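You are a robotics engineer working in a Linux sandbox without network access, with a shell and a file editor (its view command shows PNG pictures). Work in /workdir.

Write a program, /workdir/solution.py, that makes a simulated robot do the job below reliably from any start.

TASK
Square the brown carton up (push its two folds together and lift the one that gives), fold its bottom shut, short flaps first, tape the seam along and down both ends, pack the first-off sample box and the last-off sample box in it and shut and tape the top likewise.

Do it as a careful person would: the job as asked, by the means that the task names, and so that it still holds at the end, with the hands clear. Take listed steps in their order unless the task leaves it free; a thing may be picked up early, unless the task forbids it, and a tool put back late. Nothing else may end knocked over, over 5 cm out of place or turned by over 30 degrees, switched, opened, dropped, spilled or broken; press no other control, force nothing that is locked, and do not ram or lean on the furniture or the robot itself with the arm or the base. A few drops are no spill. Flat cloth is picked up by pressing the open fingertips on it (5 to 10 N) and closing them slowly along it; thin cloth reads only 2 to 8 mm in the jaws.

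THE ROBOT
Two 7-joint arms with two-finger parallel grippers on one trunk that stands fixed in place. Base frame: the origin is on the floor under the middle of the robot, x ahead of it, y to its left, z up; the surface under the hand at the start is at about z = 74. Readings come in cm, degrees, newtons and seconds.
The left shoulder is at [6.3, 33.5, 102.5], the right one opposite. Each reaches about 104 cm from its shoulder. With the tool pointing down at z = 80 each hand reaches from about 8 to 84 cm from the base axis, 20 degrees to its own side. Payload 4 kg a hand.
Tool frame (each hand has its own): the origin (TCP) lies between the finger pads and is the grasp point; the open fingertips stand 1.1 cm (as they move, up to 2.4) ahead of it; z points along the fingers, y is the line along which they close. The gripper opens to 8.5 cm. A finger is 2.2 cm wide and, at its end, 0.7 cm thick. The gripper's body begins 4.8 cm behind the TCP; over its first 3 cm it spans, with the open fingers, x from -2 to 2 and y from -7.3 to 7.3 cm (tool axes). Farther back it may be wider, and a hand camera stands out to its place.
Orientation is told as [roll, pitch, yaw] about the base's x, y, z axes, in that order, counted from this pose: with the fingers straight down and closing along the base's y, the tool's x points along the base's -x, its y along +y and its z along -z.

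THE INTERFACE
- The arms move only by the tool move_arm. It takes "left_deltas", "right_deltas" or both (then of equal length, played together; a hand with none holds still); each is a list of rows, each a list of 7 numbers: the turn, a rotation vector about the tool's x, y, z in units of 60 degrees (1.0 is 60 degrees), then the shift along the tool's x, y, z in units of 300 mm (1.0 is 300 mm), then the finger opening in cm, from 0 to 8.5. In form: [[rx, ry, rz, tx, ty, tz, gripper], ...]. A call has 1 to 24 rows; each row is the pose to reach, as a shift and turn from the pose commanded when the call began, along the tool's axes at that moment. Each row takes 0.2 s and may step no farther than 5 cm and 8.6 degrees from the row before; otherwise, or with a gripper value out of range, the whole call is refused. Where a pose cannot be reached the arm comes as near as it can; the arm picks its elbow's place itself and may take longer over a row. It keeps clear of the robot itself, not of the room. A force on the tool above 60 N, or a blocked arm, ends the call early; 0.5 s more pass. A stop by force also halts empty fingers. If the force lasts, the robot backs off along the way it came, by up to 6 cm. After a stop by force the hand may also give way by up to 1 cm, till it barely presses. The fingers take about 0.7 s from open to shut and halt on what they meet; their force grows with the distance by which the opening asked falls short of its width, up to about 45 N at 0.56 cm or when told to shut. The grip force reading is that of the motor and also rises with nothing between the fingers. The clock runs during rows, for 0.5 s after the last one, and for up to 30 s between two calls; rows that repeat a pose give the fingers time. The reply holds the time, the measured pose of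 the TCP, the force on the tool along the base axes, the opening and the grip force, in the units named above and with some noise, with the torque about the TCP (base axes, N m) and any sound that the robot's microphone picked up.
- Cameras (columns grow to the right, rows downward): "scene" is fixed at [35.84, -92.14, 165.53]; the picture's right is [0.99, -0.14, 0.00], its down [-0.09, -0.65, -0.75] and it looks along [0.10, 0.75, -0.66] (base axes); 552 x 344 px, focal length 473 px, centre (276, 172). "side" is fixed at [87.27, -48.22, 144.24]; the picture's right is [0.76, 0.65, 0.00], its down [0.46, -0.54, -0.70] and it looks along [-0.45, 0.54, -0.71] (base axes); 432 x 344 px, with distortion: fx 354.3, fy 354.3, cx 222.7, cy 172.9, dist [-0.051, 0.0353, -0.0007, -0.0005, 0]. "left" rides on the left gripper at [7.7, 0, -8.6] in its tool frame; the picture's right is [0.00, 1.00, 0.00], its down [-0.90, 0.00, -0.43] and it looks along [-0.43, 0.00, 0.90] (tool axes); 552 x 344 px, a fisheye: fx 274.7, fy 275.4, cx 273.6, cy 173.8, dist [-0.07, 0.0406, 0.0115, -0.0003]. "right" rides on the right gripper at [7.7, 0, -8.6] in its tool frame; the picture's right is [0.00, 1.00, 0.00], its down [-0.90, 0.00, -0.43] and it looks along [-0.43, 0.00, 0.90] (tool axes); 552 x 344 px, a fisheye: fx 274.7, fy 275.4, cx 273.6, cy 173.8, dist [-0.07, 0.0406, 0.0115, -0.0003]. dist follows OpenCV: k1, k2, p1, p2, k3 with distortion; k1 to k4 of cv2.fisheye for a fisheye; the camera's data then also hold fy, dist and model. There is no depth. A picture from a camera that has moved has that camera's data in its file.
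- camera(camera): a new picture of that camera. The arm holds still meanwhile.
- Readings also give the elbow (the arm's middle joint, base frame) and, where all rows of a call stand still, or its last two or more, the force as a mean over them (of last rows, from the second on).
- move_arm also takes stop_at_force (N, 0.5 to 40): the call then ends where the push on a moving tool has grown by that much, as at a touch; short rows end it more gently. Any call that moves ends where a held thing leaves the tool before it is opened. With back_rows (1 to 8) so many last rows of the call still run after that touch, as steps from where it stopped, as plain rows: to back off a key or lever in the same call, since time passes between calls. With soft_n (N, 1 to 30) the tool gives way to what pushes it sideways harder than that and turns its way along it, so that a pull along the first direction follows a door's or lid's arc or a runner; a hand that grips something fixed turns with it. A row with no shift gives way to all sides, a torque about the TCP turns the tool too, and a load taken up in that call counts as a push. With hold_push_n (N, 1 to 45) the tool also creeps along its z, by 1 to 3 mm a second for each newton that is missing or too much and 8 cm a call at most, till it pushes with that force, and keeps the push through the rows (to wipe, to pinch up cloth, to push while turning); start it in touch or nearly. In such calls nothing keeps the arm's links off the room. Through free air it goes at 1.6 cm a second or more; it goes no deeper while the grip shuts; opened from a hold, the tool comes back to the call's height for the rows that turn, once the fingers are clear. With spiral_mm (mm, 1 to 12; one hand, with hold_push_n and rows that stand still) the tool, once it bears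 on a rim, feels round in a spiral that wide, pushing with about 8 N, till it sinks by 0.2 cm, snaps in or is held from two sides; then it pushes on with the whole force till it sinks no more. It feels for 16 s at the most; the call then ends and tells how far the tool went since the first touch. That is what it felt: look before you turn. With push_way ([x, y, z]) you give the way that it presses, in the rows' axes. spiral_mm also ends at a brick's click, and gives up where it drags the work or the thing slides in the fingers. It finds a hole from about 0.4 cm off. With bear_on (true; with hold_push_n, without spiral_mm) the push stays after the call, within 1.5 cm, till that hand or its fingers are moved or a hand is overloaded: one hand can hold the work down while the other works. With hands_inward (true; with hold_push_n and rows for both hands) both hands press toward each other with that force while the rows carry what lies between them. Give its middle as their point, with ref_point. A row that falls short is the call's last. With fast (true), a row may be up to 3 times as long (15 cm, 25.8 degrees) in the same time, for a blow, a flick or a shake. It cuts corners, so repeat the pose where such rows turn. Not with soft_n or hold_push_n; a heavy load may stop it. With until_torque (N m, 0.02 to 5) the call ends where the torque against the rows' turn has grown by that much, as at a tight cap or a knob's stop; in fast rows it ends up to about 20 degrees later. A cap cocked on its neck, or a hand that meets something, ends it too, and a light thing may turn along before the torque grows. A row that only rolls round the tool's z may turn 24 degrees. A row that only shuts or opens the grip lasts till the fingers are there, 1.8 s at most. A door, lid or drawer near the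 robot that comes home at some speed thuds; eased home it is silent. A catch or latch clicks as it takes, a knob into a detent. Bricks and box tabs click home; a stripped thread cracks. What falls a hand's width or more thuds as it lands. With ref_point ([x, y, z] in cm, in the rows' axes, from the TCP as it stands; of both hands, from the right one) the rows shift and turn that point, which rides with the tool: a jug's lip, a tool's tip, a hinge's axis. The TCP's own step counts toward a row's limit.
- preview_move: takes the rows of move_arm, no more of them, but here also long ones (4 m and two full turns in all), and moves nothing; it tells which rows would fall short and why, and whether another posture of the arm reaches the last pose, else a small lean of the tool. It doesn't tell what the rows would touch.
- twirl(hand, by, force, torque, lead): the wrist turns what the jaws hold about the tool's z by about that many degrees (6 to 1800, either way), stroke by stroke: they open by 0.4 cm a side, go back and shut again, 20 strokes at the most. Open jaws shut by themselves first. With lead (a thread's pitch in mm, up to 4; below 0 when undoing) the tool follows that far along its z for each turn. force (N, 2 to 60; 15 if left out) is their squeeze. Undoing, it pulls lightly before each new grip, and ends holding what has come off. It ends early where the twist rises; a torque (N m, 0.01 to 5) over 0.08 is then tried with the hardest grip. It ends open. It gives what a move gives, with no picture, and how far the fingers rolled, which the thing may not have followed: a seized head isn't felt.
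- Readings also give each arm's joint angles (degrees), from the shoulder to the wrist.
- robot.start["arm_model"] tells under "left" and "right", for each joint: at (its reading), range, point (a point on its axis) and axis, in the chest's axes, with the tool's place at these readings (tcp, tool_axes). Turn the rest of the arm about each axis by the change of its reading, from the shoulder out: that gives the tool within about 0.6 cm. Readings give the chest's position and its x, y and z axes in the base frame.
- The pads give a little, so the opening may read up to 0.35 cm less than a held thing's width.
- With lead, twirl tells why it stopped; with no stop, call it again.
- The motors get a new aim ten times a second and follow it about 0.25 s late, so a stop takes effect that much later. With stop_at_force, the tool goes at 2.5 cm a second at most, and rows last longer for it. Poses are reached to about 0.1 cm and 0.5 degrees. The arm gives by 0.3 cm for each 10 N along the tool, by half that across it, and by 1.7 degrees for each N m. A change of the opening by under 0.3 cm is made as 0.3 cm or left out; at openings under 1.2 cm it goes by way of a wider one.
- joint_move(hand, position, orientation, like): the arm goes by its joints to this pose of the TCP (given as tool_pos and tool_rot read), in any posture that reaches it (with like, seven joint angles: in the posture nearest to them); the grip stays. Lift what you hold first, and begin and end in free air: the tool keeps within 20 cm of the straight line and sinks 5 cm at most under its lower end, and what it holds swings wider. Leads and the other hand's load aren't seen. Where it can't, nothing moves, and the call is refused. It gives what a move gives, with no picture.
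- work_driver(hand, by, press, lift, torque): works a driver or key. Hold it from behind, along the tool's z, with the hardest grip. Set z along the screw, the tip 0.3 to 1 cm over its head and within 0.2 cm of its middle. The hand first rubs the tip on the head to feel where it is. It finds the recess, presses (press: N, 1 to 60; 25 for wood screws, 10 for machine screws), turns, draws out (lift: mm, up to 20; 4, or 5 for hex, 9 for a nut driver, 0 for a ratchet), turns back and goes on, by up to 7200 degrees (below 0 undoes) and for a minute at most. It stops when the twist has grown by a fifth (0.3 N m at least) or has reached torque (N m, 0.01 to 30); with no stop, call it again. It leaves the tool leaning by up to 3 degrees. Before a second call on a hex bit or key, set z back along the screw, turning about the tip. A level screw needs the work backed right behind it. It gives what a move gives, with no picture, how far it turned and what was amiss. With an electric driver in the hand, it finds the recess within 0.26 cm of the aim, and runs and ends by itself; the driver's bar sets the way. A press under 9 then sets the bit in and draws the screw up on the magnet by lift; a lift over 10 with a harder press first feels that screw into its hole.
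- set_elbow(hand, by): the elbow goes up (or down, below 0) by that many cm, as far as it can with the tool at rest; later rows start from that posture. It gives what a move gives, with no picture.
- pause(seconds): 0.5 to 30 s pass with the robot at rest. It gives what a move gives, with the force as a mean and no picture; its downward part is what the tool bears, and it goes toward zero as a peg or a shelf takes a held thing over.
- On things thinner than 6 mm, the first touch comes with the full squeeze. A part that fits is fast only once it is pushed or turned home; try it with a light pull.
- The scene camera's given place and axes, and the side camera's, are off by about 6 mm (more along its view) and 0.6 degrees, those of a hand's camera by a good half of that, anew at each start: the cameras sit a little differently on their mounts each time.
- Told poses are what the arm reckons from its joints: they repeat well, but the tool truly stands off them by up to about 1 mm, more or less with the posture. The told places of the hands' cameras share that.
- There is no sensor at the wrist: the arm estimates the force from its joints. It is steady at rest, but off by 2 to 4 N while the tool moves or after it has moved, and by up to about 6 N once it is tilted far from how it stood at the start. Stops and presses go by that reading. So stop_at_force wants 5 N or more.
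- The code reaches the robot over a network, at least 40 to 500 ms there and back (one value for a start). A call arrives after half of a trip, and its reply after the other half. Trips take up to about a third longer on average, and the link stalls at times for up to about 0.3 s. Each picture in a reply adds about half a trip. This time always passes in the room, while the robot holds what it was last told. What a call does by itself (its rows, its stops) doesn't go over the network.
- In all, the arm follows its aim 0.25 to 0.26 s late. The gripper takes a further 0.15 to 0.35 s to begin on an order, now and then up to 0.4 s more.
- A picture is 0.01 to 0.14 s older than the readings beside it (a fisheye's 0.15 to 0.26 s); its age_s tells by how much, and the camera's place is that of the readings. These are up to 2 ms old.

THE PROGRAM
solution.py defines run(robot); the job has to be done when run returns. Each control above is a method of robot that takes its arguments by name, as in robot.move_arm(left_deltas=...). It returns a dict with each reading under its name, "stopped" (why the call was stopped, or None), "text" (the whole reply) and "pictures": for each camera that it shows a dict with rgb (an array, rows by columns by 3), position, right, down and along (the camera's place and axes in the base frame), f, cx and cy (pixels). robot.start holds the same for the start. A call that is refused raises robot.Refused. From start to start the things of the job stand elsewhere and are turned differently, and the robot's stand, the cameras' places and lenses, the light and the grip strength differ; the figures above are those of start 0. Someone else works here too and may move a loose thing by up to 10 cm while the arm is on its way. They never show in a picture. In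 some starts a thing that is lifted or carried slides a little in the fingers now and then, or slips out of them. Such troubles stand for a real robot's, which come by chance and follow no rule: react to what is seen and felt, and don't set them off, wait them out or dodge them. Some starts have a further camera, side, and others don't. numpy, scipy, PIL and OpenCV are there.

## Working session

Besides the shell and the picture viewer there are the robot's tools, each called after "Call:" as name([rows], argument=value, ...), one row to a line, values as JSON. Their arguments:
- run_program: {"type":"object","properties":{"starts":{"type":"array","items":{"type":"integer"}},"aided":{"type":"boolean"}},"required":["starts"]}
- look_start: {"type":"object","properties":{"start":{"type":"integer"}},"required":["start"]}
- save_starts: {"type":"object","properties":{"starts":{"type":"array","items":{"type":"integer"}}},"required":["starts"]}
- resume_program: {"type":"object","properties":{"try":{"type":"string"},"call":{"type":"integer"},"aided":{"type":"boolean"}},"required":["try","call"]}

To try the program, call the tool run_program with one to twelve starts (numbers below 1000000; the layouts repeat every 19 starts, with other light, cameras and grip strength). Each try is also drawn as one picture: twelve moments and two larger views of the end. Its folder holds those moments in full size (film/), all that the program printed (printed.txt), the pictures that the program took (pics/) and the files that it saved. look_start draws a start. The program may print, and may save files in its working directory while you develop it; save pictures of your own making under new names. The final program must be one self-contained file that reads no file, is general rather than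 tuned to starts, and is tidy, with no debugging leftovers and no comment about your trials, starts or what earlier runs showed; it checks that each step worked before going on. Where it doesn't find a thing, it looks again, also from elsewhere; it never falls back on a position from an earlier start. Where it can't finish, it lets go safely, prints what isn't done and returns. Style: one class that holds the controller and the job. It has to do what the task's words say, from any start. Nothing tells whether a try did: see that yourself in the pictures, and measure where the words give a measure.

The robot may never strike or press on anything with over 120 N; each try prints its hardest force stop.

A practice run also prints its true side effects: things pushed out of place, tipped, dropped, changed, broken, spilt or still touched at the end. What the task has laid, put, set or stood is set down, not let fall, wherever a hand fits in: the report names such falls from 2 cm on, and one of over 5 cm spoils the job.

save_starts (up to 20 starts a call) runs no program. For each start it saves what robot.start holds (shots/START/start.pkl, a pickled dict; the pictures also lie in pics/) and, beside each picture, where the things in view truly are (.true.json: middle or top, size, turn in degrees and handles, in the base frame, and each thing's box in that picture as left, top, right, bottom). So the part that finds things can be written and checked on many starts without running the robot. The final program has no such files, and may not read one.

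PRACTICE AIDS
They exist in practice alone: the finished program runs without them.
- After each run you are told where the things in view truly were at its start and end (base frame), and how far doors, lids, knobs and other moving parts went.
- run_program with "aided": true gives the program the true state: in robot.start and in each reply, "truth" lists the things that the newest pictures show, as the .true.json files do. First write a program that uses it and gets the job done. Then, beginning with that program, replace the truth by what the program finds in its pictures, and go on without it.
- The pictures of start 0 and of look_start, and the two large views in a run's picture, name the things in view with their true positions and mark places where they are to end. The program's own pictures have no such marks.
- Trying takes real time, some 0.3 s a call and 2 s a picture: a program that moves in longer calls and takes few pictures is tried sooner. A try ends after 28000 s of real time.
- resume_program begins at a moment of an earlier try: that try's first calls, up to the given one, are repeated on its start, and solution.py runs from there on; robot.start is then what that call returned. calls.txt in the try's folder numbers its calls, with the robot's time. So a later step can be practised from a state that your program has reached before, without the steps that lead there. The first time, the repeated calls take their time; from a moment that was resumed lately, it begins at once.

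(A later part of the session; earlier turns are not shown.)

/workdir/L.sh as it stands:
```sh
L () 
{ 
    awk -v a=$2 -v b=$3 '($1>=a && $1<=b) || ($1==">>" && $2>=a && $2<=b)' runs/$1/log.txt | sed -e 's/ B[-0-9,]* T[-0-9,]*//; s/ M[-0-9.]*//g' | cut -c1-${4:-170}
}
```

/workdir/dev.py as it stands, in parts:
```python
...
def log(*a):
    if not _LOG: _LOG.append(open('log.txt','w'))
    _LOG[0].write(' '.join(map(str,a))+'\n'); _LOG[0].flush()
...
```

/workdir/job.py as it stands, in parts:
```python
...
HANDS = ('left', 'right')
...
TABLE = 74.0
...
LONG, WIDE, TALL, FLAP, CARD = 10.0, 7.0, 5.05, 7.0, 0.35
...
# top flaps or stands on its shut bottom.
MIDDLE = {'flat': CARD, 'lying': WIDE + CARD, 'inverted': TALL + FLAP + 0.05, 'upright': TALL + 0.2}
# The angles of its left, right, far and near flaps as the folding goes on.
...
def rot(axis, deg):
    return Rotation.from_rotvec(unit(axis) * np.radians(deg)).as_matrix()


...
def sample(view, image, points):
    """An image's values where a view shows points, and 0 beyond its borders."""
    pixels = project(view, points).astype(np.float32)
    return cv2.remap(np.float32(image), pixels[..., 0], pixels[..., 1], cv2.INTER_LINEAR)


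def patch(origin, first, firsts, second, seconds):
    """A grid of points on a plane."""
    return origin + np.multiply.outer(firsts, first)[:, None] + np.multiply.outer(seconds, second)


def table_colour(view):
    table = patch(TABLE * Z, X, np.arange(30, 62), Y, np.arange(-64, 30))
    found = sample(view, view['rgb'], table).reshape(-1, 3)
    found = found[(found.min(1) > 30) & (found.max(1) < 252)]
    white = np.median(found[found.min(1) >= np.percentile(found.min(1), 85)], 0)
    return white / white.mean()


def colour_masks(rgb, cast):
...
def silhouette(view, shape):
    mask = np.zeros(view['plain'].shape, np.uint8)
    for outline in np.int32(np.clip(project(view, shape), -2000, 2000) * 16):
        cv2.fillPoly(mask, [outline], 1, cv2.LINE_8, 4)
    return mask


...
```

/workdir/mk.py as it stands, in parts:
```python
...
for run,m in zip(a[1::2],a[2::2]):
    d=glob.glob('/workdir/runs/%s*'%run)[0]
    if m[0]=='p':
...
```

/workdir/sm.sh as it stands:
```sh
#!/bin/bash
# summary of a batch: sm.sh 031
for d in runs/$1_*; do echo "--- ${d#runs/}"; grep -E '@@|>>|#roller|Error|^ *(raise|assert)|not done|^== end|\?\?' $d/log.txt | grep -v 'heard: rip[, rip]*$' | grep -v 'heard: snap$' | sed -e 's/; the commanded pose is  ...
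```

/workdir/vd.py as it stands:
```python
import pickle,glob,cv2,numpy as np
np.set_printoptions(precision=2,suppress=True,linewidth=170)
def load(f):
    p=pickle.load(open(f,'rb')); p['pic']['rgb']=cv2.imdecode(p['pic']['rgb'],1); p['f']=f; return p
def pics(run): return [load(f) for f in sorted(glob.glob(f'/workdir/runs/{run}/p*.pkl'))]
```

```bash
cd /workdir && ./sm.sh 034 190 30 | grep -v 'held thing left the tool$' | grep -v 'changed by as much'
```

```text
--- 034_start0
@@ 68 red tape gun [49.1, -46.0, 77.9] 24.0 -> [49.0, -46.1, 76.9] 24.0 0
?? While trying to tape the bottom: a hand cannot reach where it has to go.
@@ 206 red tape gun [49.2, -45.9, 77.7] 24.0 -> [49.2, -45.9, 76.9] 24.0 0
@@ 275 red tape gun [49.1, -45.9, 77.9] 24.0 -> [49.1, -46.0, 76.9] 24.0 0
>> 438 tape:1136 heard: rsnap, r
@@ 447 red tape gun [49.2, -38.3, 77.8] 24.0 -> [49.1, -38.3, 76.9] 24.0 0
== end call 457
   flips: 0
--- 034_start2
?? While trying to tape the bottom: there is nothing to press on.
@@ 176 red tape gun [39.8, -46.6, 77.7] 5.0 -> [39.7, -46.6, 76.9] 5.0 0
>> 199 swivel:925 right hand out of reach: row 23 (row 23: the arm would meet the robot's body; short by 0.4 cm and 2.0 degrees)
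>> 200 swivel:925 right hand out of reach: row 1 (row 1: the arm would meet the robot's body; short by 1.3 cm and 6.0 degrees)
?? While trying to tape the bottom: a hand cannot reach where it has to go.
>> 202 let_go:1170 right hand out of reach: row 5 (row 5: joint 6, 7 at its end ; short by 1.1 cm and 0.0 degrees)
?? While trying to tape the bottom: a hand cannot reach where it has to go.
>> 204 let_go:1170 right hand out of reach: row 1 (row 1: joint 6, 7 at its end ; short by 0.8 cm and 0.0 degrees)
?? While trying to tape the bottom: a hand cannot reach where it has to go.
>> 206 let_go:1170 right hand out of reach: row 1 (row 1: joint 6, 7 at its end ; short by 0.8 cm and 0.0 degrees)
?? While trying to tape the bottom: a hand cannot reach where it has to go.
>> 208 let_go:1170 right hand out of reach: row 1 (row 1: joint 6, 7 at its end ; short by 0.8 cm and 0.0 degrees)
?? While trying to tape the bottom: a hand cannot reach where it has to go.
>> 210 let_go:1170 right hand out of reach: row 1 (row 1: joint 6, 7 at its end ; short by 0.8 cm and 0.0 degrees)
raise RuntimeError('a hand cannot reach where it has to go')
RuntimeError: a hand cannot reach where it has to go
   flips: 13
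--- 034_start3
@@ 68 red tape gun [42.8, -46.0, 77.9] 19.0 -> [42.9, -46.0, 76.9] 19.0 0
@@ 201 red tape gun [43.0, -45.9, 77.7] 18.0 -> [43.0, -45.9, 76.9] 18.0 0
>> 363 tape:1136 heard: rrsnap, r
@@ 372 red tape gun [43.0, -39.0, 77.9] 18.0 -> [43.0, -39.0, 77.0] 18.0 1
== end call 382
   flips: 0
--- 034_start4
>> 151 tape:1119 right hand out of reach: row 9 (row 9: joint 6 at its end ; short by 1.0 cm and 3.0 degrees)
?? While trying to tape the bottom: a hand cannot reach where it has to go.
>> 152 let_go:1161 right hand out of reach: row 1 (row 1: joint 6 at its end ; short by 0.7 cm and 0.0 degrees)
?? While trying to tape the bottom: a hand cannot reach where it has to go.
>> 153 let_go:1161 right hand out of reach: row 1 (row 1: joint 6 at its end ; short by 0.7 cm and 0.0 degrees)
?? While trying to tape the bottom: a hand cannot reach where it has to go.
>> 154 let_go:1161 right hand out of reach: row 1 (row 1: joint 6 at its end ; short by 0.7 cm and 0.0 degrees)
?? While trying to tape the bottom: a hand cannot reach where it has to go.
>> 155 let_go:1161 right hand out of reach: row 1 (row 1: joint 6 at its end ; short by 0.7 cm and 0.0 degrees)
?? While trying to tape the bottom: a hand cannot reach where it has to go.
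>> 156 let_go:1161 right hand out of reach: row 1 (row 1: joint 6 at its end ; short by 0.7 cm and 0.0 degrees)
?? While trying to tape the bottom: a hand cannot reach where it has to go.
>> 157 let_go:1161 right hand out of reach: row 1 (row 1: joint 6 at its end ; short by 0.7 cm and 0.0 degrees)
raise RuntimeError('a hand cannot reach where it has to go')
RuntimeError: a hand cannot reach where it has to go
   flips: 7
--- 034_start6
@@ 182 red tape gun [46.5, -49.5, 77.9] 10.0 -> [46.6, -49.5, 76.9] 10.0 0
>> 345 tape:1136 heard: rsnap, r
@@ 354 red tape gun [46.5, -49.5, 77.9] 10.0 -> [46.5, -49.5, 76.9] 10.0 0
== end call 363
   flips: 3
--- 034_start7
@@ 182 red tape gun [47.4, -47.9, 77.8] 4.0 -> [47.5, -47.9, 76.9] 4.0 0
>> 345 tape:1134 heard: rsnap, r
>> 348 tape:1136 heard: rrsnap, r
@@ 357 red tape gun [47.5, -47.8, 77.8] 4.0 -> [47.5, -47.9, 76.9] 4.0 0
?? The pictures do not show this as done yet: tape the top.
>> 407 tape:1136 heard: rrsnap, r
@@ 416 red tape gun [47.7, -47.8, 77.6] 4.0 -> [47.8, -47.8, 76.9] 4.0 0
== end call 425
   flips: 11
--- 034_start8
@@ 28 first-off sample box [43.5, 24.9, 77.4] -2.0 -> [43.9, 25.7, 77.4] 7.0 0
?? While trying to move the boxes out of the way: the first-off sample box is not in the fingers.
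?? While trying to tape the bottom: the tape gun has slid in the fingers.
@@ 185 red tape gun [47.6, -43.1, 77.6] 12.0 -> [47.5, -43.1, 76.9] 12.0 0
?? While trying to tape the bottom: the tape gun has slid in the fingers.
@@ 271 red tape gun [47.4, -43.3, 78.3] 11.0 -> [43.8, -49.9, 76.7] 49.0 176
?? While trying to tape the bottom: the tape gun is not in the fingers.
@@ 283 red tape gun [43.4, -49.7, 76.7] 49.0 -> [42.9, -49.4, 76.7] 48.0 175
@@ 291 red tape gun [42.7, -49.3, 76.7] 48.0 -> [42.3, -49.2, 76.7] 47.0 175
@@ 299 red tape gun [42.2, -49.2, 76.7] 47.0 -> [41.8, -49.0, 76.7] 46.0 176
?? While trying to tape the bottom: the carton, a sample box or the tape gun is not to be seen.
@@ 310 red tape gun [41.3, -48.8, 76.7] 46.0 -> [41.0, -48.5, 76.7] 45.0 175
@@ 331 red tape gun [40.0, -48.2, 76.7] 44.0 -> [39.5, -47.9, 76.7] 43.0 175
>> 335 look_around:511 right hand out of reach: row 6 (row 6: joint 1 at its end ; short by 1.1 cm and 0.0 degrees)
?? While trying to tape the bottom: the carton, a sample box or the tape gun is not to be seen.
@@ 339 red tape gun [39.3, -47.7, 76.7] 43.0 -> [38.9, -47.5, 76.8] 42.0 174
>> 340 let_go:1170 right hand out of reach: row 2 (row 2: joint 1 at its end ; short by 1.0 cm and 1.0 degrees)
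?? While trying to tape the bottom: a hand cannot reach where it has to go.
>> 342 let_go:1170 right hand out of reach: row 2 (row 2: joint 1 at its end ; short by 0.9 cm and 1.0 degrees)
raise RuntimeError('a hand cannot reach where it has to go')
RuntimeError: a hand cannot reach where it has to go
   flips: 6
--- 034_start9
>> 15 calibrate:542 left hand out of reach: row 13 (row 13: joint 4, 6 at its end ; short by 0.5 cm and 6.0 degrees)
?? While trying to square the carton up: a hand cannot reach where it has to go.
@@ 204 red tape gun [50.9, -55.4, 77.8] -10.0 -> [51.0, -55.4, 76.9] -10.0 0
@@ 277 last-off sample box [56.8, 29.0, 77.4] 180.0 -> [65.0, 34.1, 77.4] -174.0 0
>> 374 tape:1136 heard: rrsnap, r
@@ 382 red tape gun [50.8, -55.5, 77.6] -10.0 -> [51.0, -55.6, 76.9] -10.0 0
== end call 392
   flips: 1
```

```bash
cd /workdir && source L.sh; for r in 034_start0 034_start9; do n=$(grep -n 'cannot reach' runs/$r/log.txt | head -1 | cut -d: -f1); sed -n "$((n-5)),$((n+1))p" runs/$r/log.txt | cut -c1-250; echo; done; echo; n=$(grep -n 'nothing to press' runs/034_start2/log.txt | head -1 | cut -d: -f1); sed -n "$((n-22)),$((n+6))p" runs/034_start2/log.txt | sed -e 's/||.*//' | cut -c1-200
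```

```text
198 tape:1137 t475 |r 26.1,-10.5,103.9 F-1,2,-4 g2.23 M-0.43 |C 40.2,5.9,86.1 y-148 t90 W90 B90,90,90,90 T0,-0,0,1 || r -34,49,-38,123,-47,78,9
   >> 198 tape:1137 heard: snap
199 tape:1138 t477 |r 26.6,-10.4,113.0 F-1,2,-5 g2.21 M-0.37 |C 40.1,5.9,86.1 y-148 t90 W90 B90,90,90,90 T0,-0,0,1 || r -34,34,-38,119,-54,92,-18
200 tape:1139 t478 |l 38.6,7.7,98.4 F3,-2,1 g8.51 M-0.19 |C 39.9,6.0,86.1 y-148 t90 W90 B90,90,90,90 T0,-0,0,1 || l -33,53,-108,123,68,58,141
   >> 200 tape:1139 stopped in row 3 (left hand): the held thing left the tool; the commanded pose is now the measured one
   ?? While trying to tape the bottom: a hand cannot reach where it has to go.
201 let_go:1161 t480 |r 26.5,-10.4,121.1 F-0,2,-6 g2.21 M-0.49 |C 39.9,6.0,86.1 y-148 t90 W90 B90,90,90,90 T0,-0,0,1 || r -38,24,-41,114,-60,102,-28

59 place_flat:799 t123 |l 50.8,-11.9,87.3 F1,-1,1 g8.04 M0.19 |r 60.1,-34.9,86.6 F2,0,0 g8.04 M0.05 |C 52.9,-16.2,74.2 y-66 t0 W2 B0,-,0,0 T0,-,0,0 || l 51,53,14,56,-12,72,-153 r 6,40,14,83,-13,57,-86
60 place_flat:800 t128 |l 50.8,-11.9,77.8 F2,-0,2 g8.04 M0.03 |r 60.3,-34.7,77.1 F-0,0,1 g8.04 M0.12 |C 52.9,-16.2,74.2 y-66 t0 W2 B0,-,0,0 T0,-,0,0 || l 50,59,12,61,-12,61,-153 r 5,49,13,87,-16,45,-84
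61 place_flat:801 t130 |l 50.8,-11.9,76.5 F-2,3,13 g8.24 M0.13 |r 60.2,-34.7,76.1 F-4,-0,18 g8.36 M0.32 |C 52.9,-16.2,74.4 y-65 t1 W2 B0,-,-0,0 T0,-,-0,0 || l 50,60,12,62,-12,59,-152 r 5,50,13,86,-16,45,-84
62 place_flat:802 t134 |l 44.0,5.0,78.8 F1,-1,-0 g7.96 M0.14 |r 54.1,-13.3,78.4 F3,2,0 g7.92 M0.18 |C 46.3,1.6,74.2 y-63 t0 W2 B0,-,0,0 T0,-,0,0 || l 39,41,4,100,-4,39,-123 r 36,46,23,93,-25,44,-124
   >> 62 place_flat:802 stopped in row 20 (left hand): the held thing left the tool; the commanded pose is now the measured one
   ?? While trying to square the carton up: a hand cannot reach where it has to go.
63 let_go:1169 t136 |r 54.1,-13.4,78.4 F3,2,0 g7.92 M0.17 |C 46.3,1.6,74.2 y-63 t0 W2 B0,-,0,0 T0,-,0,0 || r 36,46,23,93,-25,44,-124


151 take_gun:1084 t370 |r 34.8,-48.7,99.7 F-1,-0,-4 g2.18 M-0.31 |C 39.5,6.1,86.1 y-150 t90 W90 B90,90,90,90 T0,-0,1,1 
152 tape:1119 t375 |r 45.0,-21.7,114.2 F1,-1,-5 g2.18 M-0.30 |C 39.5,6.1,86.1 y-150 t90 W90 B90,90,90,90 T0,-0,1,1 
153 tape:1120 t378 |r 56.6,7.1,112.9 F1,-1,-5 g2.18 M-0.29 |C 39.5,6.1,86.1 y-150 t90 W90 B90,90,90,90 T0,-0,1,1 
   #hub 155 7.99,-2.69,-1.70 q0.98 25.8 4.6,-1.7,0.9
156 tape:1125 t382 |r 56.3,6.4,105.8 F1,-0,-5 g2.18 M-0.22 |C 39.5,6.1,86.1 y-150 t90 W90 B90,90,90,90 T0,-0,1,1 
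157 tape:1127 t383 |r 55.2,5.7,105.8 F1,-2,-4 g2.18 M-0.38 |C 39.5,6.1,86.1 y-150 t90 W90 B90,90,90,90 T0,-0,1,1 
158 press:467 t384 |r 54.8,5.5,105.9 F4,-1,-4 g2.18 M0.12 |C 39.5,6.1,86.1 y-150 t90 W90 B90,90,90,90 T0,-0,1,1 
159 press:467 t386 |r 54.8,5.4,105.8 F4,-0,-4 g2.18 M0.17 |C 39.5,6.1,86.1 y-150 t90 W90 B90,90,90,90 T0,-0,1,1 
160 tape:1129 t387 |r 54.0,5.0,105.8 F6,2,-4 g2.26 M0.45 |C 39.5,6.1,86.1 y-150 t90 W90 B90,90,90,90 T0,-0,1,1 
   >> 160 tape:1129 heard: rip
161 tape:1130 t392 |r 51.9,3.8,111.2 F7,1,1 g2.46 M0.62 |C 39.5,6.1,86.1 y-150 t90 W90 B90,90,90,90 T0,-0,1,1 
   >> 161 tape:1130 heard: rip, rip, rip
162 tape:1132 t393 |r 50.2,2.8,111.1 F7,1,3 g2.81 M0.89 |C 39.4,6.1,86.1 y-150 t90 W90 B90,90,90,90 T0,-0,1,1 
163 hold_side:1028 t395 |l 39.9,-1.4,97.1 F0,1,0 g3.51 M-0.10 |C 21.7,-4.0,86.1 y-149 t90 W90 B90,90,90,90 T0,-0,1,1 
   >> 163 hold_side:1028 heard: snap
164 hold_side:1029 t396 |l 36.0,5.6,99.2 F0,-1,2 g3.51 M0.28 |C 21.7,-4.0,86.1 y-149 t90 W90 B90,90,90,90 T0,-0,1,1 
165 hold_side:1030 t399 |l 39.3,6.9,98.1 F0,2,3 g8.46 M-0.26 |C 21.7,-4.0,86.1 y-149 t90 W90 B90,90,90,90 T0,-0,1,1 
166 hold_side:1031 t401 |l 40.2,5.2,93.3 F-0,0,4 g8.46 M-0.05 |C 21.7,-4.0,86.1 y-149 t90 W90 B90,90,90,90 T0,-0,1,1 
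167 press:467 t403 |l 40.3,5.2,92.8 F1,-0,2 g8.46 M-0.13 |C 21.7,-4.0,86.1 y-149 t90 W90 B90,90,90,90 T0,-0,1,1 
168 press:467 t404 |l 40.3,5.2,92.2 F-0,1,4 g8.46 M-0.13 |C 21.7,-4.0,86.1 y-149 t90 W90 B90,90,90,90 T0,-0,1,1 
169 press:467 t405 |l 40.3,5.2,91.6 F0,2,4 g8.46 M-0.17 |C 21.7,-4.0,86.1 y-149 t90 W90 B90,90,90,90 T0,-0,1,1 
170 press:467 t406 |l 40.3,5.2,91.2 F1,1,3 g8.46 M-0.23 |C 21.7,-4.0,86.1 y-149 t90 W90 B90,90,90,90 T0,-0,1,1 
   ?? While trying to tape the bottom: there is nothing to press on.
171 let_go:1161 t409 |r 50.0,2.7,118.8 F2,-2,-5 g2.18 M-0.41 |C 21.7,-4.0,86.1 y-149 t90 W90 B90,90,90,90 T0,-0,1,1 
172 let_go:1163 t411 |r 44.9,-21.7,114.1 F2,-1,-4 g2.18 M-0.41 |C 21.7,-4.0,86.1 y-149 t90 W90 B90,90,90,90 T0,-0,1,1 
173 lay_gun:1087 t417 |r 34.9,-48.8,86.4 F-1,0,0 g2.18 M0.06 |C 21.7,-4.0,86.1 y-149 t90 W90 B90,90,90,90 T0,-0,1,1 
174 lay_gun:1087 t418 |r 34.8,-48.7,83.8 F-3,-0,1 g2.18 M0.25 |C 21.7,-4.0,86.1 y-149 t90 W90 B90,90,90,90 T0,-0,1,1 
175 lay_gun:1088 t421 |r 34.9,-48.8,78.8 F0,-0,3 g2.18 M-0.02 |C 21.7,-4.0,86.1 y-149 t90 W90 B90,90,90,90 T0,-0,1,1 
   @@ 176 red tape gun [39.8, -46.6, 77.7] 5.0 -> [39.7, -46.6, 76.9] 5.0 0
```

View /workdir/runs/034_start3/film.png

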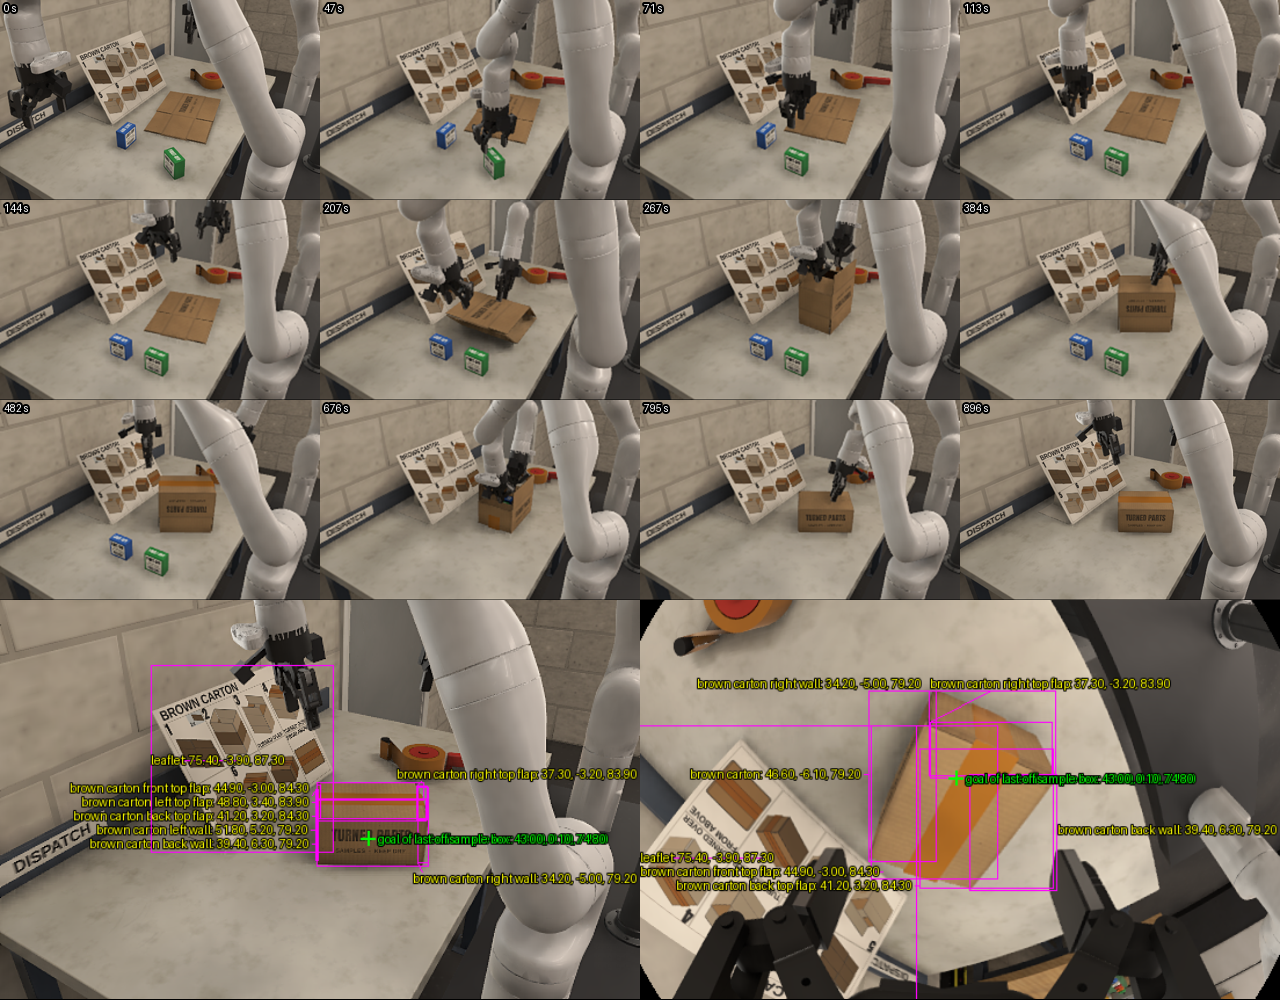

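```bash
cd /workdir && for r in 0 2 3 6 7 9; do echo "-- $r"; grep -E '#hub|tape:11(27|29|30|32|34|35|36|37) |press:467 t[0-9]* \|r' runs/034_start$r/log.txt | grep -v '>>' | sed -e 's/ |C.*//' -e 's/ t[0-9]* |r//' -e 's/tape://; s/press:467/p/' | awk '{ if ($1=="#hub") printf "\n%s %s %s ", $1,$3,$6; else printf "[%s %s %s %s %s] ", $2, substr($3,length($3)-4), $4,$5,$6 }' | cut -c1-520; echo; done
```

```text
-- 0

#hub 7.88,-2.83,-2.13 4.1,-1.7,0.8 
#hub 7.97,-2.89,-2.13 4.3,-1.7,0.9 
#hub 7.84,-2.89,-2.02 4.4,-1.8,0.8 [1127 105.6 F-0,2,-5 g2.21 M-0.31] [p 105.6 F2,3,-4 g2.21 M0.12] [p 105.6 F2,4,-5 g2.21 M0.28] [1129 105.6 F6,6,-4 g2.23 M0.91] [1130 111.3 F1,3,7 g2.21 M-0.18] [p 111.3 F1,1,5 g2.21 M-0.30] [p 111.3 F0,2,4 g2.21 M-0.30] [1132 111.2 F1,3,3 g2.21 M-0.15] [1134 110.7 F0,2,-5 g2.21 M-0.17] [1134 107.6 F-3,1,-4 g2.21 M-0.99] [1134 103.8 F-4,-1,-3 g2.23 M-1.05] [1136 100.8 F-8,-2,-2 g2.23 M-1.49] [1137 103.9 F-1,2,-4 g2.23 M-0.43] 
#hub 7.94,-2.86,-2.20 4.2,-1.8,0.8 
#hub 7.83,-2.86,-2.11 4.4,-1.7,0.8 [1127 105.7 F-0,3,-4 g2.21 M-0.26] [p 105.6 F2,4,-4 g2.21 M-0.10] [p 105.6 F3,4,-5 g2.21 M0.17] [1129 105.7 F7,6,-4 g2.21 M0.94] [1130 111.2 F1,3,4 g2.21 M-0.10] [1132 111.2 F2,3,4 g2.21 M-0.24] [1134 110.1 F-2,1,-2 g2.21 M-0.77] [1134 107.0 F-4,-0,-4 g2.23 M-1.07] [1134 103.2 F-5,-1,-5 g2.23 M-1.52] [1136 100.3 F-9,-3,-2 g2.28 M-1.71] [1137 103.3 F-2,0,-6 g2.23 M-0.72] 
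#hub 7.94,-2.82,-2.18 4.2,-1.7,0.9 
#hub 7.76,-2.83,-2.05 4.3,-1.7,0.8 [1127 ,98.8 F0,3,-4 g2.21 M-0.12] [p ,98.8 F2,4,-5 g2.21 M0.18] [1129 ,98.8 F5,8,-6 g2.21 M0.92] [1130 104.3 F3,4,4 g2.21 M-0.20] [p 104.3 F2,4,3 g2.21 M-0.22] [1132 104.2 F2,4,4 g2.21 M-0.15] [1134 103.3 F-2,2,-4 g2.21 M-0.79] [1134 100.2 F-2,2,-4 g2.23 M-1.23] [1134 ,96.5 F-6,-2,-4 g2.23 M-1.44] [1136 ,93.6 F-7,-3,-2 g2.28 M-1.53] [1137 ,96.6 F0,1,-5 g2.23 M-0.57] 

-- 2

#hub 8.02,-2.55,-2.05 4.4,-1.8,0.8 
#hub 7.99,-2.69,-1.70 4.6,-1.7,0.9 [1127 105.8 F1,-2,-4 g2.18 M-0.38] [p 105.9 F4,-1,-4 g2.18 M0.12] [p 105.8 F4,-0,-4 g2.18 M0.17] [1129 105.8 F6,2,-4 g2.26 M0.45] [1130 111.2 F7,1,1 g2.46 M0.62] [1132 111.1 F7,1,3 g2.81 M0.89] 

-- 3

#hub 7.97,-2.70,-1.84 4.4,-1.7,0.8 
#hub 7.64,-2.66,-1.75 4.0,-1.7,0.8 
#hub 7.59,-2.73,-1.68 4.0,-1.8,0.8 [1127 105.8 F4,2,-5 g2.21 M0.10] [p 105.8 F2,0,-7 g2.21 M0.10] [p 105.8 F3,2,-7 g2.21 M0.49] [1129 105.9 F6,3,-6 g2.23 M0.99] [1130 111.0 F4,2,0 g2.21 M0.08] [1132 110.9 F2,1,-1 g2.21 M0.02] [1134 110.1 F2,1,-6 g2.21 M-0.18] [1134 107.1 F-1,-0,-5 g2.28 M-0.43] [1134 103.2 F1,-2,-4 g2.33 M-0.65] [1136 100.3 F-4,-4,-4 g2.45 M-0.94] [1137 103.3 F0,1,-8 g2.35 M-0.22] 
#hub 7.77,-2.72,-1.76 4.2,-1.7,0.8 
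#hub 7.64,-2.75,-1.72 4.2,-1.7,0.8 [1127 ,98.8 F4,1,-5 g2.21 M-0.03] [p ,98.9 F4,0,-8 g2.21 M0.38] [p ,98.9 F6,2,-7 g2.21 M0.65] [1129 ,99.0 F7,2,-6 g2.28 M1.03] [1130 104.2 F4,0,2 g2.21 M0.16] [1132 104.1 F5,2,2 g2.21 M0.04] [1134 103.3 F3,1,-6 g2.21 M0.11] [1134 100.1 F1,-1,-7 g2.23 M-0.40] [1134 ,96.2 F1,0,-4 g2.28 M-0.43] [1136 ,93.2 F-3,-3,-4 g2.45 M-0.89] [1137 ,96.4 F1,2,-7 g2.33 M-0.30] 

-- 6

#hub 7.96,-2.61,-1.87 4.1,-1.7,0.7 
#hub 7.99,-2.42,-1.78 4.2,-1.7,0.8 [1127 105.9 F0,-1,-6 g2.21 M0.17] [p 105.8 F1,0,-6 g2.21 M0.54] [p 105.9 F1,-0,-5 g2.21 M0.53] [p 105.8 F1,1,-7 g2.21 M0.70] [1129 106.0 F6,3,-5 g2.21 M1.30] [1130 111.1 F2,0,2 g2.21 M0.11] [1132 111.0 F1,0,2 g2.21 M0.17] [1134 110.2 F-1,-2,-5 g2.21 M-0.06] [1134 107.3 F-1,-2,-7 g2.24 M-0.42] [1134 103.5 F-2,-2,-5 g2.24 M-0.58] [1136 100.5 F-7,-6,-5 g2.32 M-1.13] [1137 103.5 F-2,-2,-6 g2.24 M-0.36] 
#hub 7.89,-2.61,-1.89 4.1,-1.7,0.7 
#hub 7.92,-2.46,-1.83 4.1,-1.7,0.7 [1127 ,99.0 F-1,1,-6 g2.21 M0.13] [p ,99.1 F1,2,-5 g2.21 M0.24] [p ,99.0 F3,2,-5 g2.21 M0.62] [1129 ,99.1 F6,5,-6 g2.24 M1.44] [1130 104.2 F1,-1,-4 g2.21 M0.12] [p 104.2 F2,-2,1 g2.21 M0.05] [1132 104.1 F1,-1,2 g2.21 M0.13] [1134 103.2 F0,-1,-5 g2.21 M-0.09] [1134 100.1 F-2,-2,-5 g2.24 M-0.57] [1134 ,96.4 F-4,-4,-6 g2.24 M-0.74] [1136 ,93.4 F-7,-4,-6 g2.41 M-1.17] [1137 ,96.4 F-2,-3,-6 g2.27 M-0.27] 

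-- 7

#hub 7.89,-2.64,-1.62 4.1,-1.8,0.8 
#hub 7.86,-2.56,-1.54 4.1,-1.7,0.8 [1127 105.7 F1,-1,-4 g2.21 M0.07] [p 105.7 F1,-1,-4 g2.21 M0.21] [p 105.7 F2,2,-4 g2.21 M0.50] [1129 105.7 F6,3,-2 g2.23 M0.92] [1130 111.1 F1,2,5 g2.21 M0.09] [1132 110.9 F2,-1,5 g2.21 M0.02] [1134 110.0 F1,1,-1 g2.21 M-0.31] [1134 107.2 F0,1,-2 g2.23 M-0.39] [1134 103.4 F-1,0,-2 g2.28 M-0.55] [1136 100.4 F-4,-1,0 g2.44 M-0.99] [1137 103.4 F1,-1,-4 g2.37 M-0.16] 
#hub 7.98,-2.70,-1.69 4.2,-1.8,0.8 
#hub 7.98,-2.56,-1.61 4.2,-1.7,0.8 [1127 ,98.9 F1,2,-2 g2.21 M0.12] [p ,98.9 F1,3,-3 g2.21 M0.19] [p ,98.9 F3,4,-3 g2.21 M0.55] [1129 ,99.0 F4,4,-2 g2.28 M1.02] [1130 104.2 F1,0,6 g2.21 M0.08] [p 104.2 F1,0,6 g2.21 M0.07] [p 104.2 F1,0,6 g2.21 M0.06] [p 104.2 F1,0,4 g2.21 M0.08] [1132 104.1 F0,0,-0 g2.21 M-0.08] [1134 103.5 F1,1,-2 g2.21 M0.13] [1134 100.5 F-2,2,-2 g2.23 M-0.36] [1134 ,96.6 F1,-0,-2 g2.23 M-0.40] [1136 ,93.7 F-3,-2,-2 g2.39 M-0.91] [1137 ,96.8 F0,0,-3 g2.32 M-0.08] 
#hub 7.94,-2.63,-1.62 4.2,-1.8,0.8 
#hub 7.92,-2.58,-1.53 4.1,-1.7,0.9 [1127 ,98.9 F0,2,-2 g2.21 M0.09] [p ,98.8 F2,2,-1 g2.21 M0.22] [p ,98.9 F3,2,-2 g2.21 M0.54] [p ,98.9 F3,2,-2 g2.21 M0.57] [p ,98.8 F1,3,-3 g2.21 M0.29] [p ,98.9 F2,3,-3 g2.21 M0.42] [1129 ,99.0 F5,5,-2 g2.23 M1.16] [1130 104.2 F1,1,4 g2.21 M0.04] [1132 104.1 F-0,1,-1 g2.21 M0.07] [1134 103.2 F-0,0,-2 g2.21 M-0.25] [1134 100.1 F-2,0,-3 g2.28 M-0.39] [1134 ,96.4 F-2,-0,-2 g2.32 M-0.59] [1136 ,93.5 F-5,-3,-2 g2.48 M-0.89] [1137 ,96.4 F1,0,-4 g2.39 M-0.02] 

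-- 9

#hub 7.89,-2.43,-1.99 4.3,-1.8,0.7 
#hub 7.97,-2.40,-1.81 4.3,-1.8,0.7 [1127 105.9 F0,2,-6 g2.20 M-0.17] [p 105.9 F2,2,-6 g2.20 M0.08] [1129 106.0 F4,5,-6 g2.24 M0.65] [1130 111.2 F1,2,4 g2.20 M-0.09] [p 111.2 F0,2,4 g2.20 M-0.06] [p 111.2 F-0,2,3 g2.20 M-0.16] [1132 111.1 F0,2,1 g2.20 M-0.28] [1134 110.4 F0,-0,-3 g2.20 M-0.46] [1134 107.5 F-0,1,-5 g2.28 M-0.57] [1134 103.7 F-2,0,-4 g2.32 M-0.59] [1136 100.8 F-4,-2,-4 g2.44 M-1.07] [1137 103.8 F-2,-0,-6 g2.32 M-0.57] 
#hub 7.92,-2.44,-1.85 4.3,-1.8,0.9 
#hub 7.94,-2.39,-1.60 4.3,-1.7,1.0 [1127 ,98.9 F0,3,-6 g2.20 M-0.35] [p ,99.0 F3,3,-7 g2.20 M0.23] [p ,98.9 F2,2,-7 g2.20 M0.10] [1129 ,99.0 F5,4,-5 g2.24 M0.58] [1130 104.3 F-0,2,1 g2.20 M-0.25] [1132 104.2 F2,2,2 g2.20 M-0.34] [1134 103.3 F-1,1,-3 g2.20 M-0.48] [1134 100.4 F-0,1,-6 g2.28 M-0.70] [1134 ,96.7 F-2,2,-6 g2.32 M-0.61] [1136 ,93.7 F-4,-0,-4 g2.44 M-1.07] [1137 ,96.7 F-2,0,-6 g2.36 M-0.52] 
```

```bash
cd /workdir && cat walls.py vt.py show.py cam.py | head -120
```

```text
#!/usr/bin/env python3
# walls.py files... -> rectified end walls
exec(open('/workdir/vt.py').read())
ims=[]
for f in sys.argv[1:]:
    p=load(f); st=p['state']; v=p['pic']
    u=st['u']; n=np.cross(Z,u); rim=st['at']+(MIDDLE[st['stance']]+TALL)*Z; sd=np.sign((v['position']-rim)@u)
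    im=np.uint8(sample(v,v['rgb'],patch(rim+sd*10.35*u,Z,np.arange(2,-11,-.08),n,np.arange(-7.5,7.5,.08))))
    for k in range(0,11,2): im[int((2+k)/.08),:8]=255
    cv2.putText(im,f.split('/')[-2][4:]+f.split('/')[-1][:6],(0,158),0,.4,(255,255,0),1); ims.append(im)
mont(ims,min(8,len(ims)),1)
import time,sys
src=open('/workdir/job.py').read().split('#VISION_FUNCTIONS')[0]; exec(src); exec(open('/workdir/vis.py').read()); exec(open('/workdir/vd.py').read())
def prep(run):
    P=pics(run); cast={}
    for p in P:
        v=p['pic']; h=p['hand']
        if h not in cast: cast[h]=table_colour(v)
        v.update(colour_masks(v['rgb'],cast[h]))
    return P
def paint(v,shape=None):
    im=v['rgb'].copy()//2
    for k,c in dict(card=(190,140,80),tape=(255,160,0),red=(255,0,0),green=(0,255,0),blue=(0,0,255)).items(): im[v[k]]=c
    if shape is not None: cv2.drawContours(im,cv2.findContours(silhouette(v,shape),cv2.RETR_LIST,cv2.CHAIN_APPROX_NONE)[0],-1,(255,255,255),1)
    return im
def mont(ims,cols,sc=.75):
    ims=[cv2.resize(i,None,fx=sc,fy=sc,interpolation=cv2.INTER_AREA) for i in ims]; ims+=[ims[0]*0]*(-len(ims)%cols)
    cv2.imwrite('/workdir/v/m.png',np.vstack([np.hstack(ims[i:i+cols]) for i in range(0,len(ims),cols)])[...,::-1])
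#!/usr/bin/env python3
# show.py cols scale files... (pkl or png) -> v/m.png
import sys,pickle,cv2,numpy as np
cols=int(sys.argv[1]); sc=float(sys.argv[2]); ims=[]
for f in sys.argv[3:]:
    if f.endswith('.pkl'): im=cv2.imdecode(pickle.load(open(f,'rb'))['pic']['rgb'],1)[...,::-1].copy()
    else: im=cv2.imread(f)
    im=cv2.resize(im,None,fx=sc,fy=sc,interpolation=cv2.INTER_AREA if sc<1 else cv2.INTER_CUBIC)
    cv2.putText(im,'/'.join(f.split('/')[-2:])[-26:-4],(3,12),0,.42,(0,255,255),1); ims.append(im)
h=max(i.shape[0] for i in ims); w=max(i.shape[1] for i in ims); rows=-(-len(ims)//cols)
M=np.zeros((h*rows,w*cols,3),np.uint8)
for k,i in enumerate(ims): M[k//cols*h:k//cols*h+i.shape[0],k%cols*w:k%cols*w+i.shape[1]]=i
cv2.imwrite('/workdir/v/m.png',M)
import numpy as np, cv2
def project(pic,P):
    d=np.asarray(P,float)-pic['position']
    x,y,z=d@pic['right'],d@pic['down'],d@pic['along']
    k=pic.get('dist'); fy=pic.get('fy',pic['f'])
    if pic.get('model')=='fisheye':
        r=np.maximum(np.hypot(x,y),1e-9); t=np.arctan2(r,z); t2=t*t
        s=t*(1+t2*(k[0]+t2*(k[1]+t2*(k[2]+t2*k[3]))))/r; a,b=x*s,y*s
    else:
        z=np.maximum(z,1e-3); a,b=x/z,y/z
        if k is not None:
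            r2=np.minimum(a*a+b*b,2); s=1+r2*(k[0]+r2*(k[1]+r2*k[4]))
            a,b=a*s+2*k[2]*a*b+k[3]*(r2+2*a*a),b*s+k[2]*(r2+2*b*b)+2*k[3]*a*b
    return np.stack([pic['cx']+pic['f']*a,pic['cy']+fy*b],-1)
def rays(pic,px):
    px=np.asarray(px,float).reshape(-1,1,2)
    K=np.array([[pic['f'],0,pic['cx']],[0,pic.get('fy',pic['f']),pic['cy']],[0,0,1]])
    if pic.get('model')=='fisheye': n=cv2.fisheye.undistortPoints(px,K,np.array(pic['dist']))
    else: n=cv2.undistortPoints(px,K,np.array(pic.get('dist',np.zeros(5))))
    n=n.reshape(-1,2); d=n[:,:1]*pic['right']+n[:,1:]*pic['down']+pic['along']
    return d/np.linalg.norm(d,axis=1,keepdims=True)
def ortho(pic,o,a,b,ra,rb,res=.05):
    A,Bb=np.meshgrid(np.arange(*ra,res),np.arange(rb[1],rb[0],-res))
    px=project(pic,o+A[...,None]*a+Bb[...,None]*b).astype(np.float32)
    return cv2.remap(pic['rgb'],px[...,0],px[...,1],cv2.INTER_CUBIC)
def grid(im,ra,rb,res=.05,st=2):
    im=im.copy()
    for x in range(int(np.ceil(ra[0]/st))*st,int(ra[1]),st):
        c=int((x-ra[0])/res); cv2.putText(im,str(x),(c-6,10),0,.35,(0,0,255),1)
        for y in range(int(np.ceil(rb[0]/st))*st,int(rb[1]),st):
            r=int((rb[1]-y)/res); cv2.drawMarker(im,(c,r),(0,255,255),0,4); cv2.putText(im,str(y),(0,r+4),0,.35,(0,0,255),1)
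    return im
```

```bash
cd /workdir && cat vd.py
cat > vt.py <<'E'
import time,sys,pickle,glob
exec(open('/workdir/job.py').read())
def load(f):
    p=pickle.load(open(f,'rb')); v=p['pic']; v['rgb']=cv2.imdecode(v['rgb'],1); st=p['state']
    v['frame']=np.transpose([v['right'],v['down'],v['along']]); v['raw']=np.array(v['position']); v['position']=v['raw']+v['frame']@st['mount'][p['hand']]
    c=st['cast'].get(p['hand']); v.update(colour_masks(v['rgb'],table_colour(v) if c is None else c)); p['f']=f
    return p
def pics(run): return [load(f) for f in sorted(glob.glob('/workdir/runs/%s/p[0-9]*.pkl'%run))]
def paint(v,shape=None):
    im=v['rgb'].copy()//2
    for k,c in dict(card=(190,140,80),tape=(255,160,0),red=(255,0,0),green=(0,255,0),blue=(0,0,255)).items(): im[v[k]]=c
    if shape is not None: cv2.drawContours(im,cv2.findContours(silhouette(v,shape),cv2.RETR_LIST,cv2.CHAIN_APPROX_NONE)[0],-1,(255,255,255),1)
    return im
def mont(ims,cols,sc=.75):
    ims=[cv2.resize(i,None,fx=sc,fy=sc,interpolation=cv2.INTER_AREA) for i in ims]; ims+=[ims[0]*0]*(-len(ims)%cols)
    cv2.imwrite('/workdir/v/m.png',np.vstack([np.hstack(ims[i:i+cols]) for i in range(0,len(ims),cols)])[...,::-1])
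E
cat > tp.py <<'E'
#!/usr/bin/env python3
# tp.py run-prefix... -> unfolded tape strips (left wall | top | right wall) after each taping
exec(open('/workdir/vt.py').read())
ims=[]; r=.115
for d in [d for a in sys.argv[1:] for d in sorted(glob.glob('/workdir/runs/%s*'%a))]:
    L=open(d+'/log.txt').read().split('\n'); taped=False
    for l in L:
        if re.match(r'\d+ tape:',l): taped=True
        if taped and '#carton' in l:
            taped=False; w=l.split(); k=int(w[1])
            if w[2] not in('inverted','upright'): continue
            V=[load('%s/p%03d_%s.pkl'%(d,k-1+i,h))['pic'] for i,h in enumerate(HANDS)]
            at=np.array([*map(float,w[3].split(',')),TABLE]); u=rot(Z,float(w[4]))@X; n=np.cross(Z,u); rim=at+(MIDDLE[w[2]]+TALL)*Z; a=np.arange(-5.5,5.5,r)
            P=[sample(V[0],V[0]['rgb'],patch(rim-10.35*u,n,a,Z,np.arange(-8.5,.4,r))),sample(V[0],V[0]['rgb'],patch(rim+.7*Z,n,a,u,np.arange(-10.35,0,r))),
               sample(V[1],V[1]['rgb'],patch(rim+.7*Z,n,a,u,np.arange(0,10.35,r))),sample(V[1],V[1]['rgb'],patch(rim+10.35*u,n,a,Z,np.arange(.4,-8.5,-r)))]
            for i in(0,2): P[i][:6,-1]=255
            im=np.uint8(np.hstack(P)); im[-1]=0; im[:,-2:]=0
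            cv2.putText(im,'%s %s %d'%(d.split('start')[-1],w[2][:3],k),(2,92),0,.4,(255,255,0),1); ims.append(im)
mont(ims,min(4,len(ims)),1)
E
chmod +x tp.py; ./tp.py 034
```

```text
import pickle,glob,cv2,numpy as np
np.set_printoptions(precision=2,suppress=True,linewidth=170)
def load(f):
    p=pickle.load(open(f,'rb')); p['pic']['rgb']=cv2.imdecode(p['pic']['rgb'],1); p['f']=f; return p
def pics(run): return [load(f) for f in sorted(glob.glob(f'/workdir/runs/{run}/p*.pkl'))]
```

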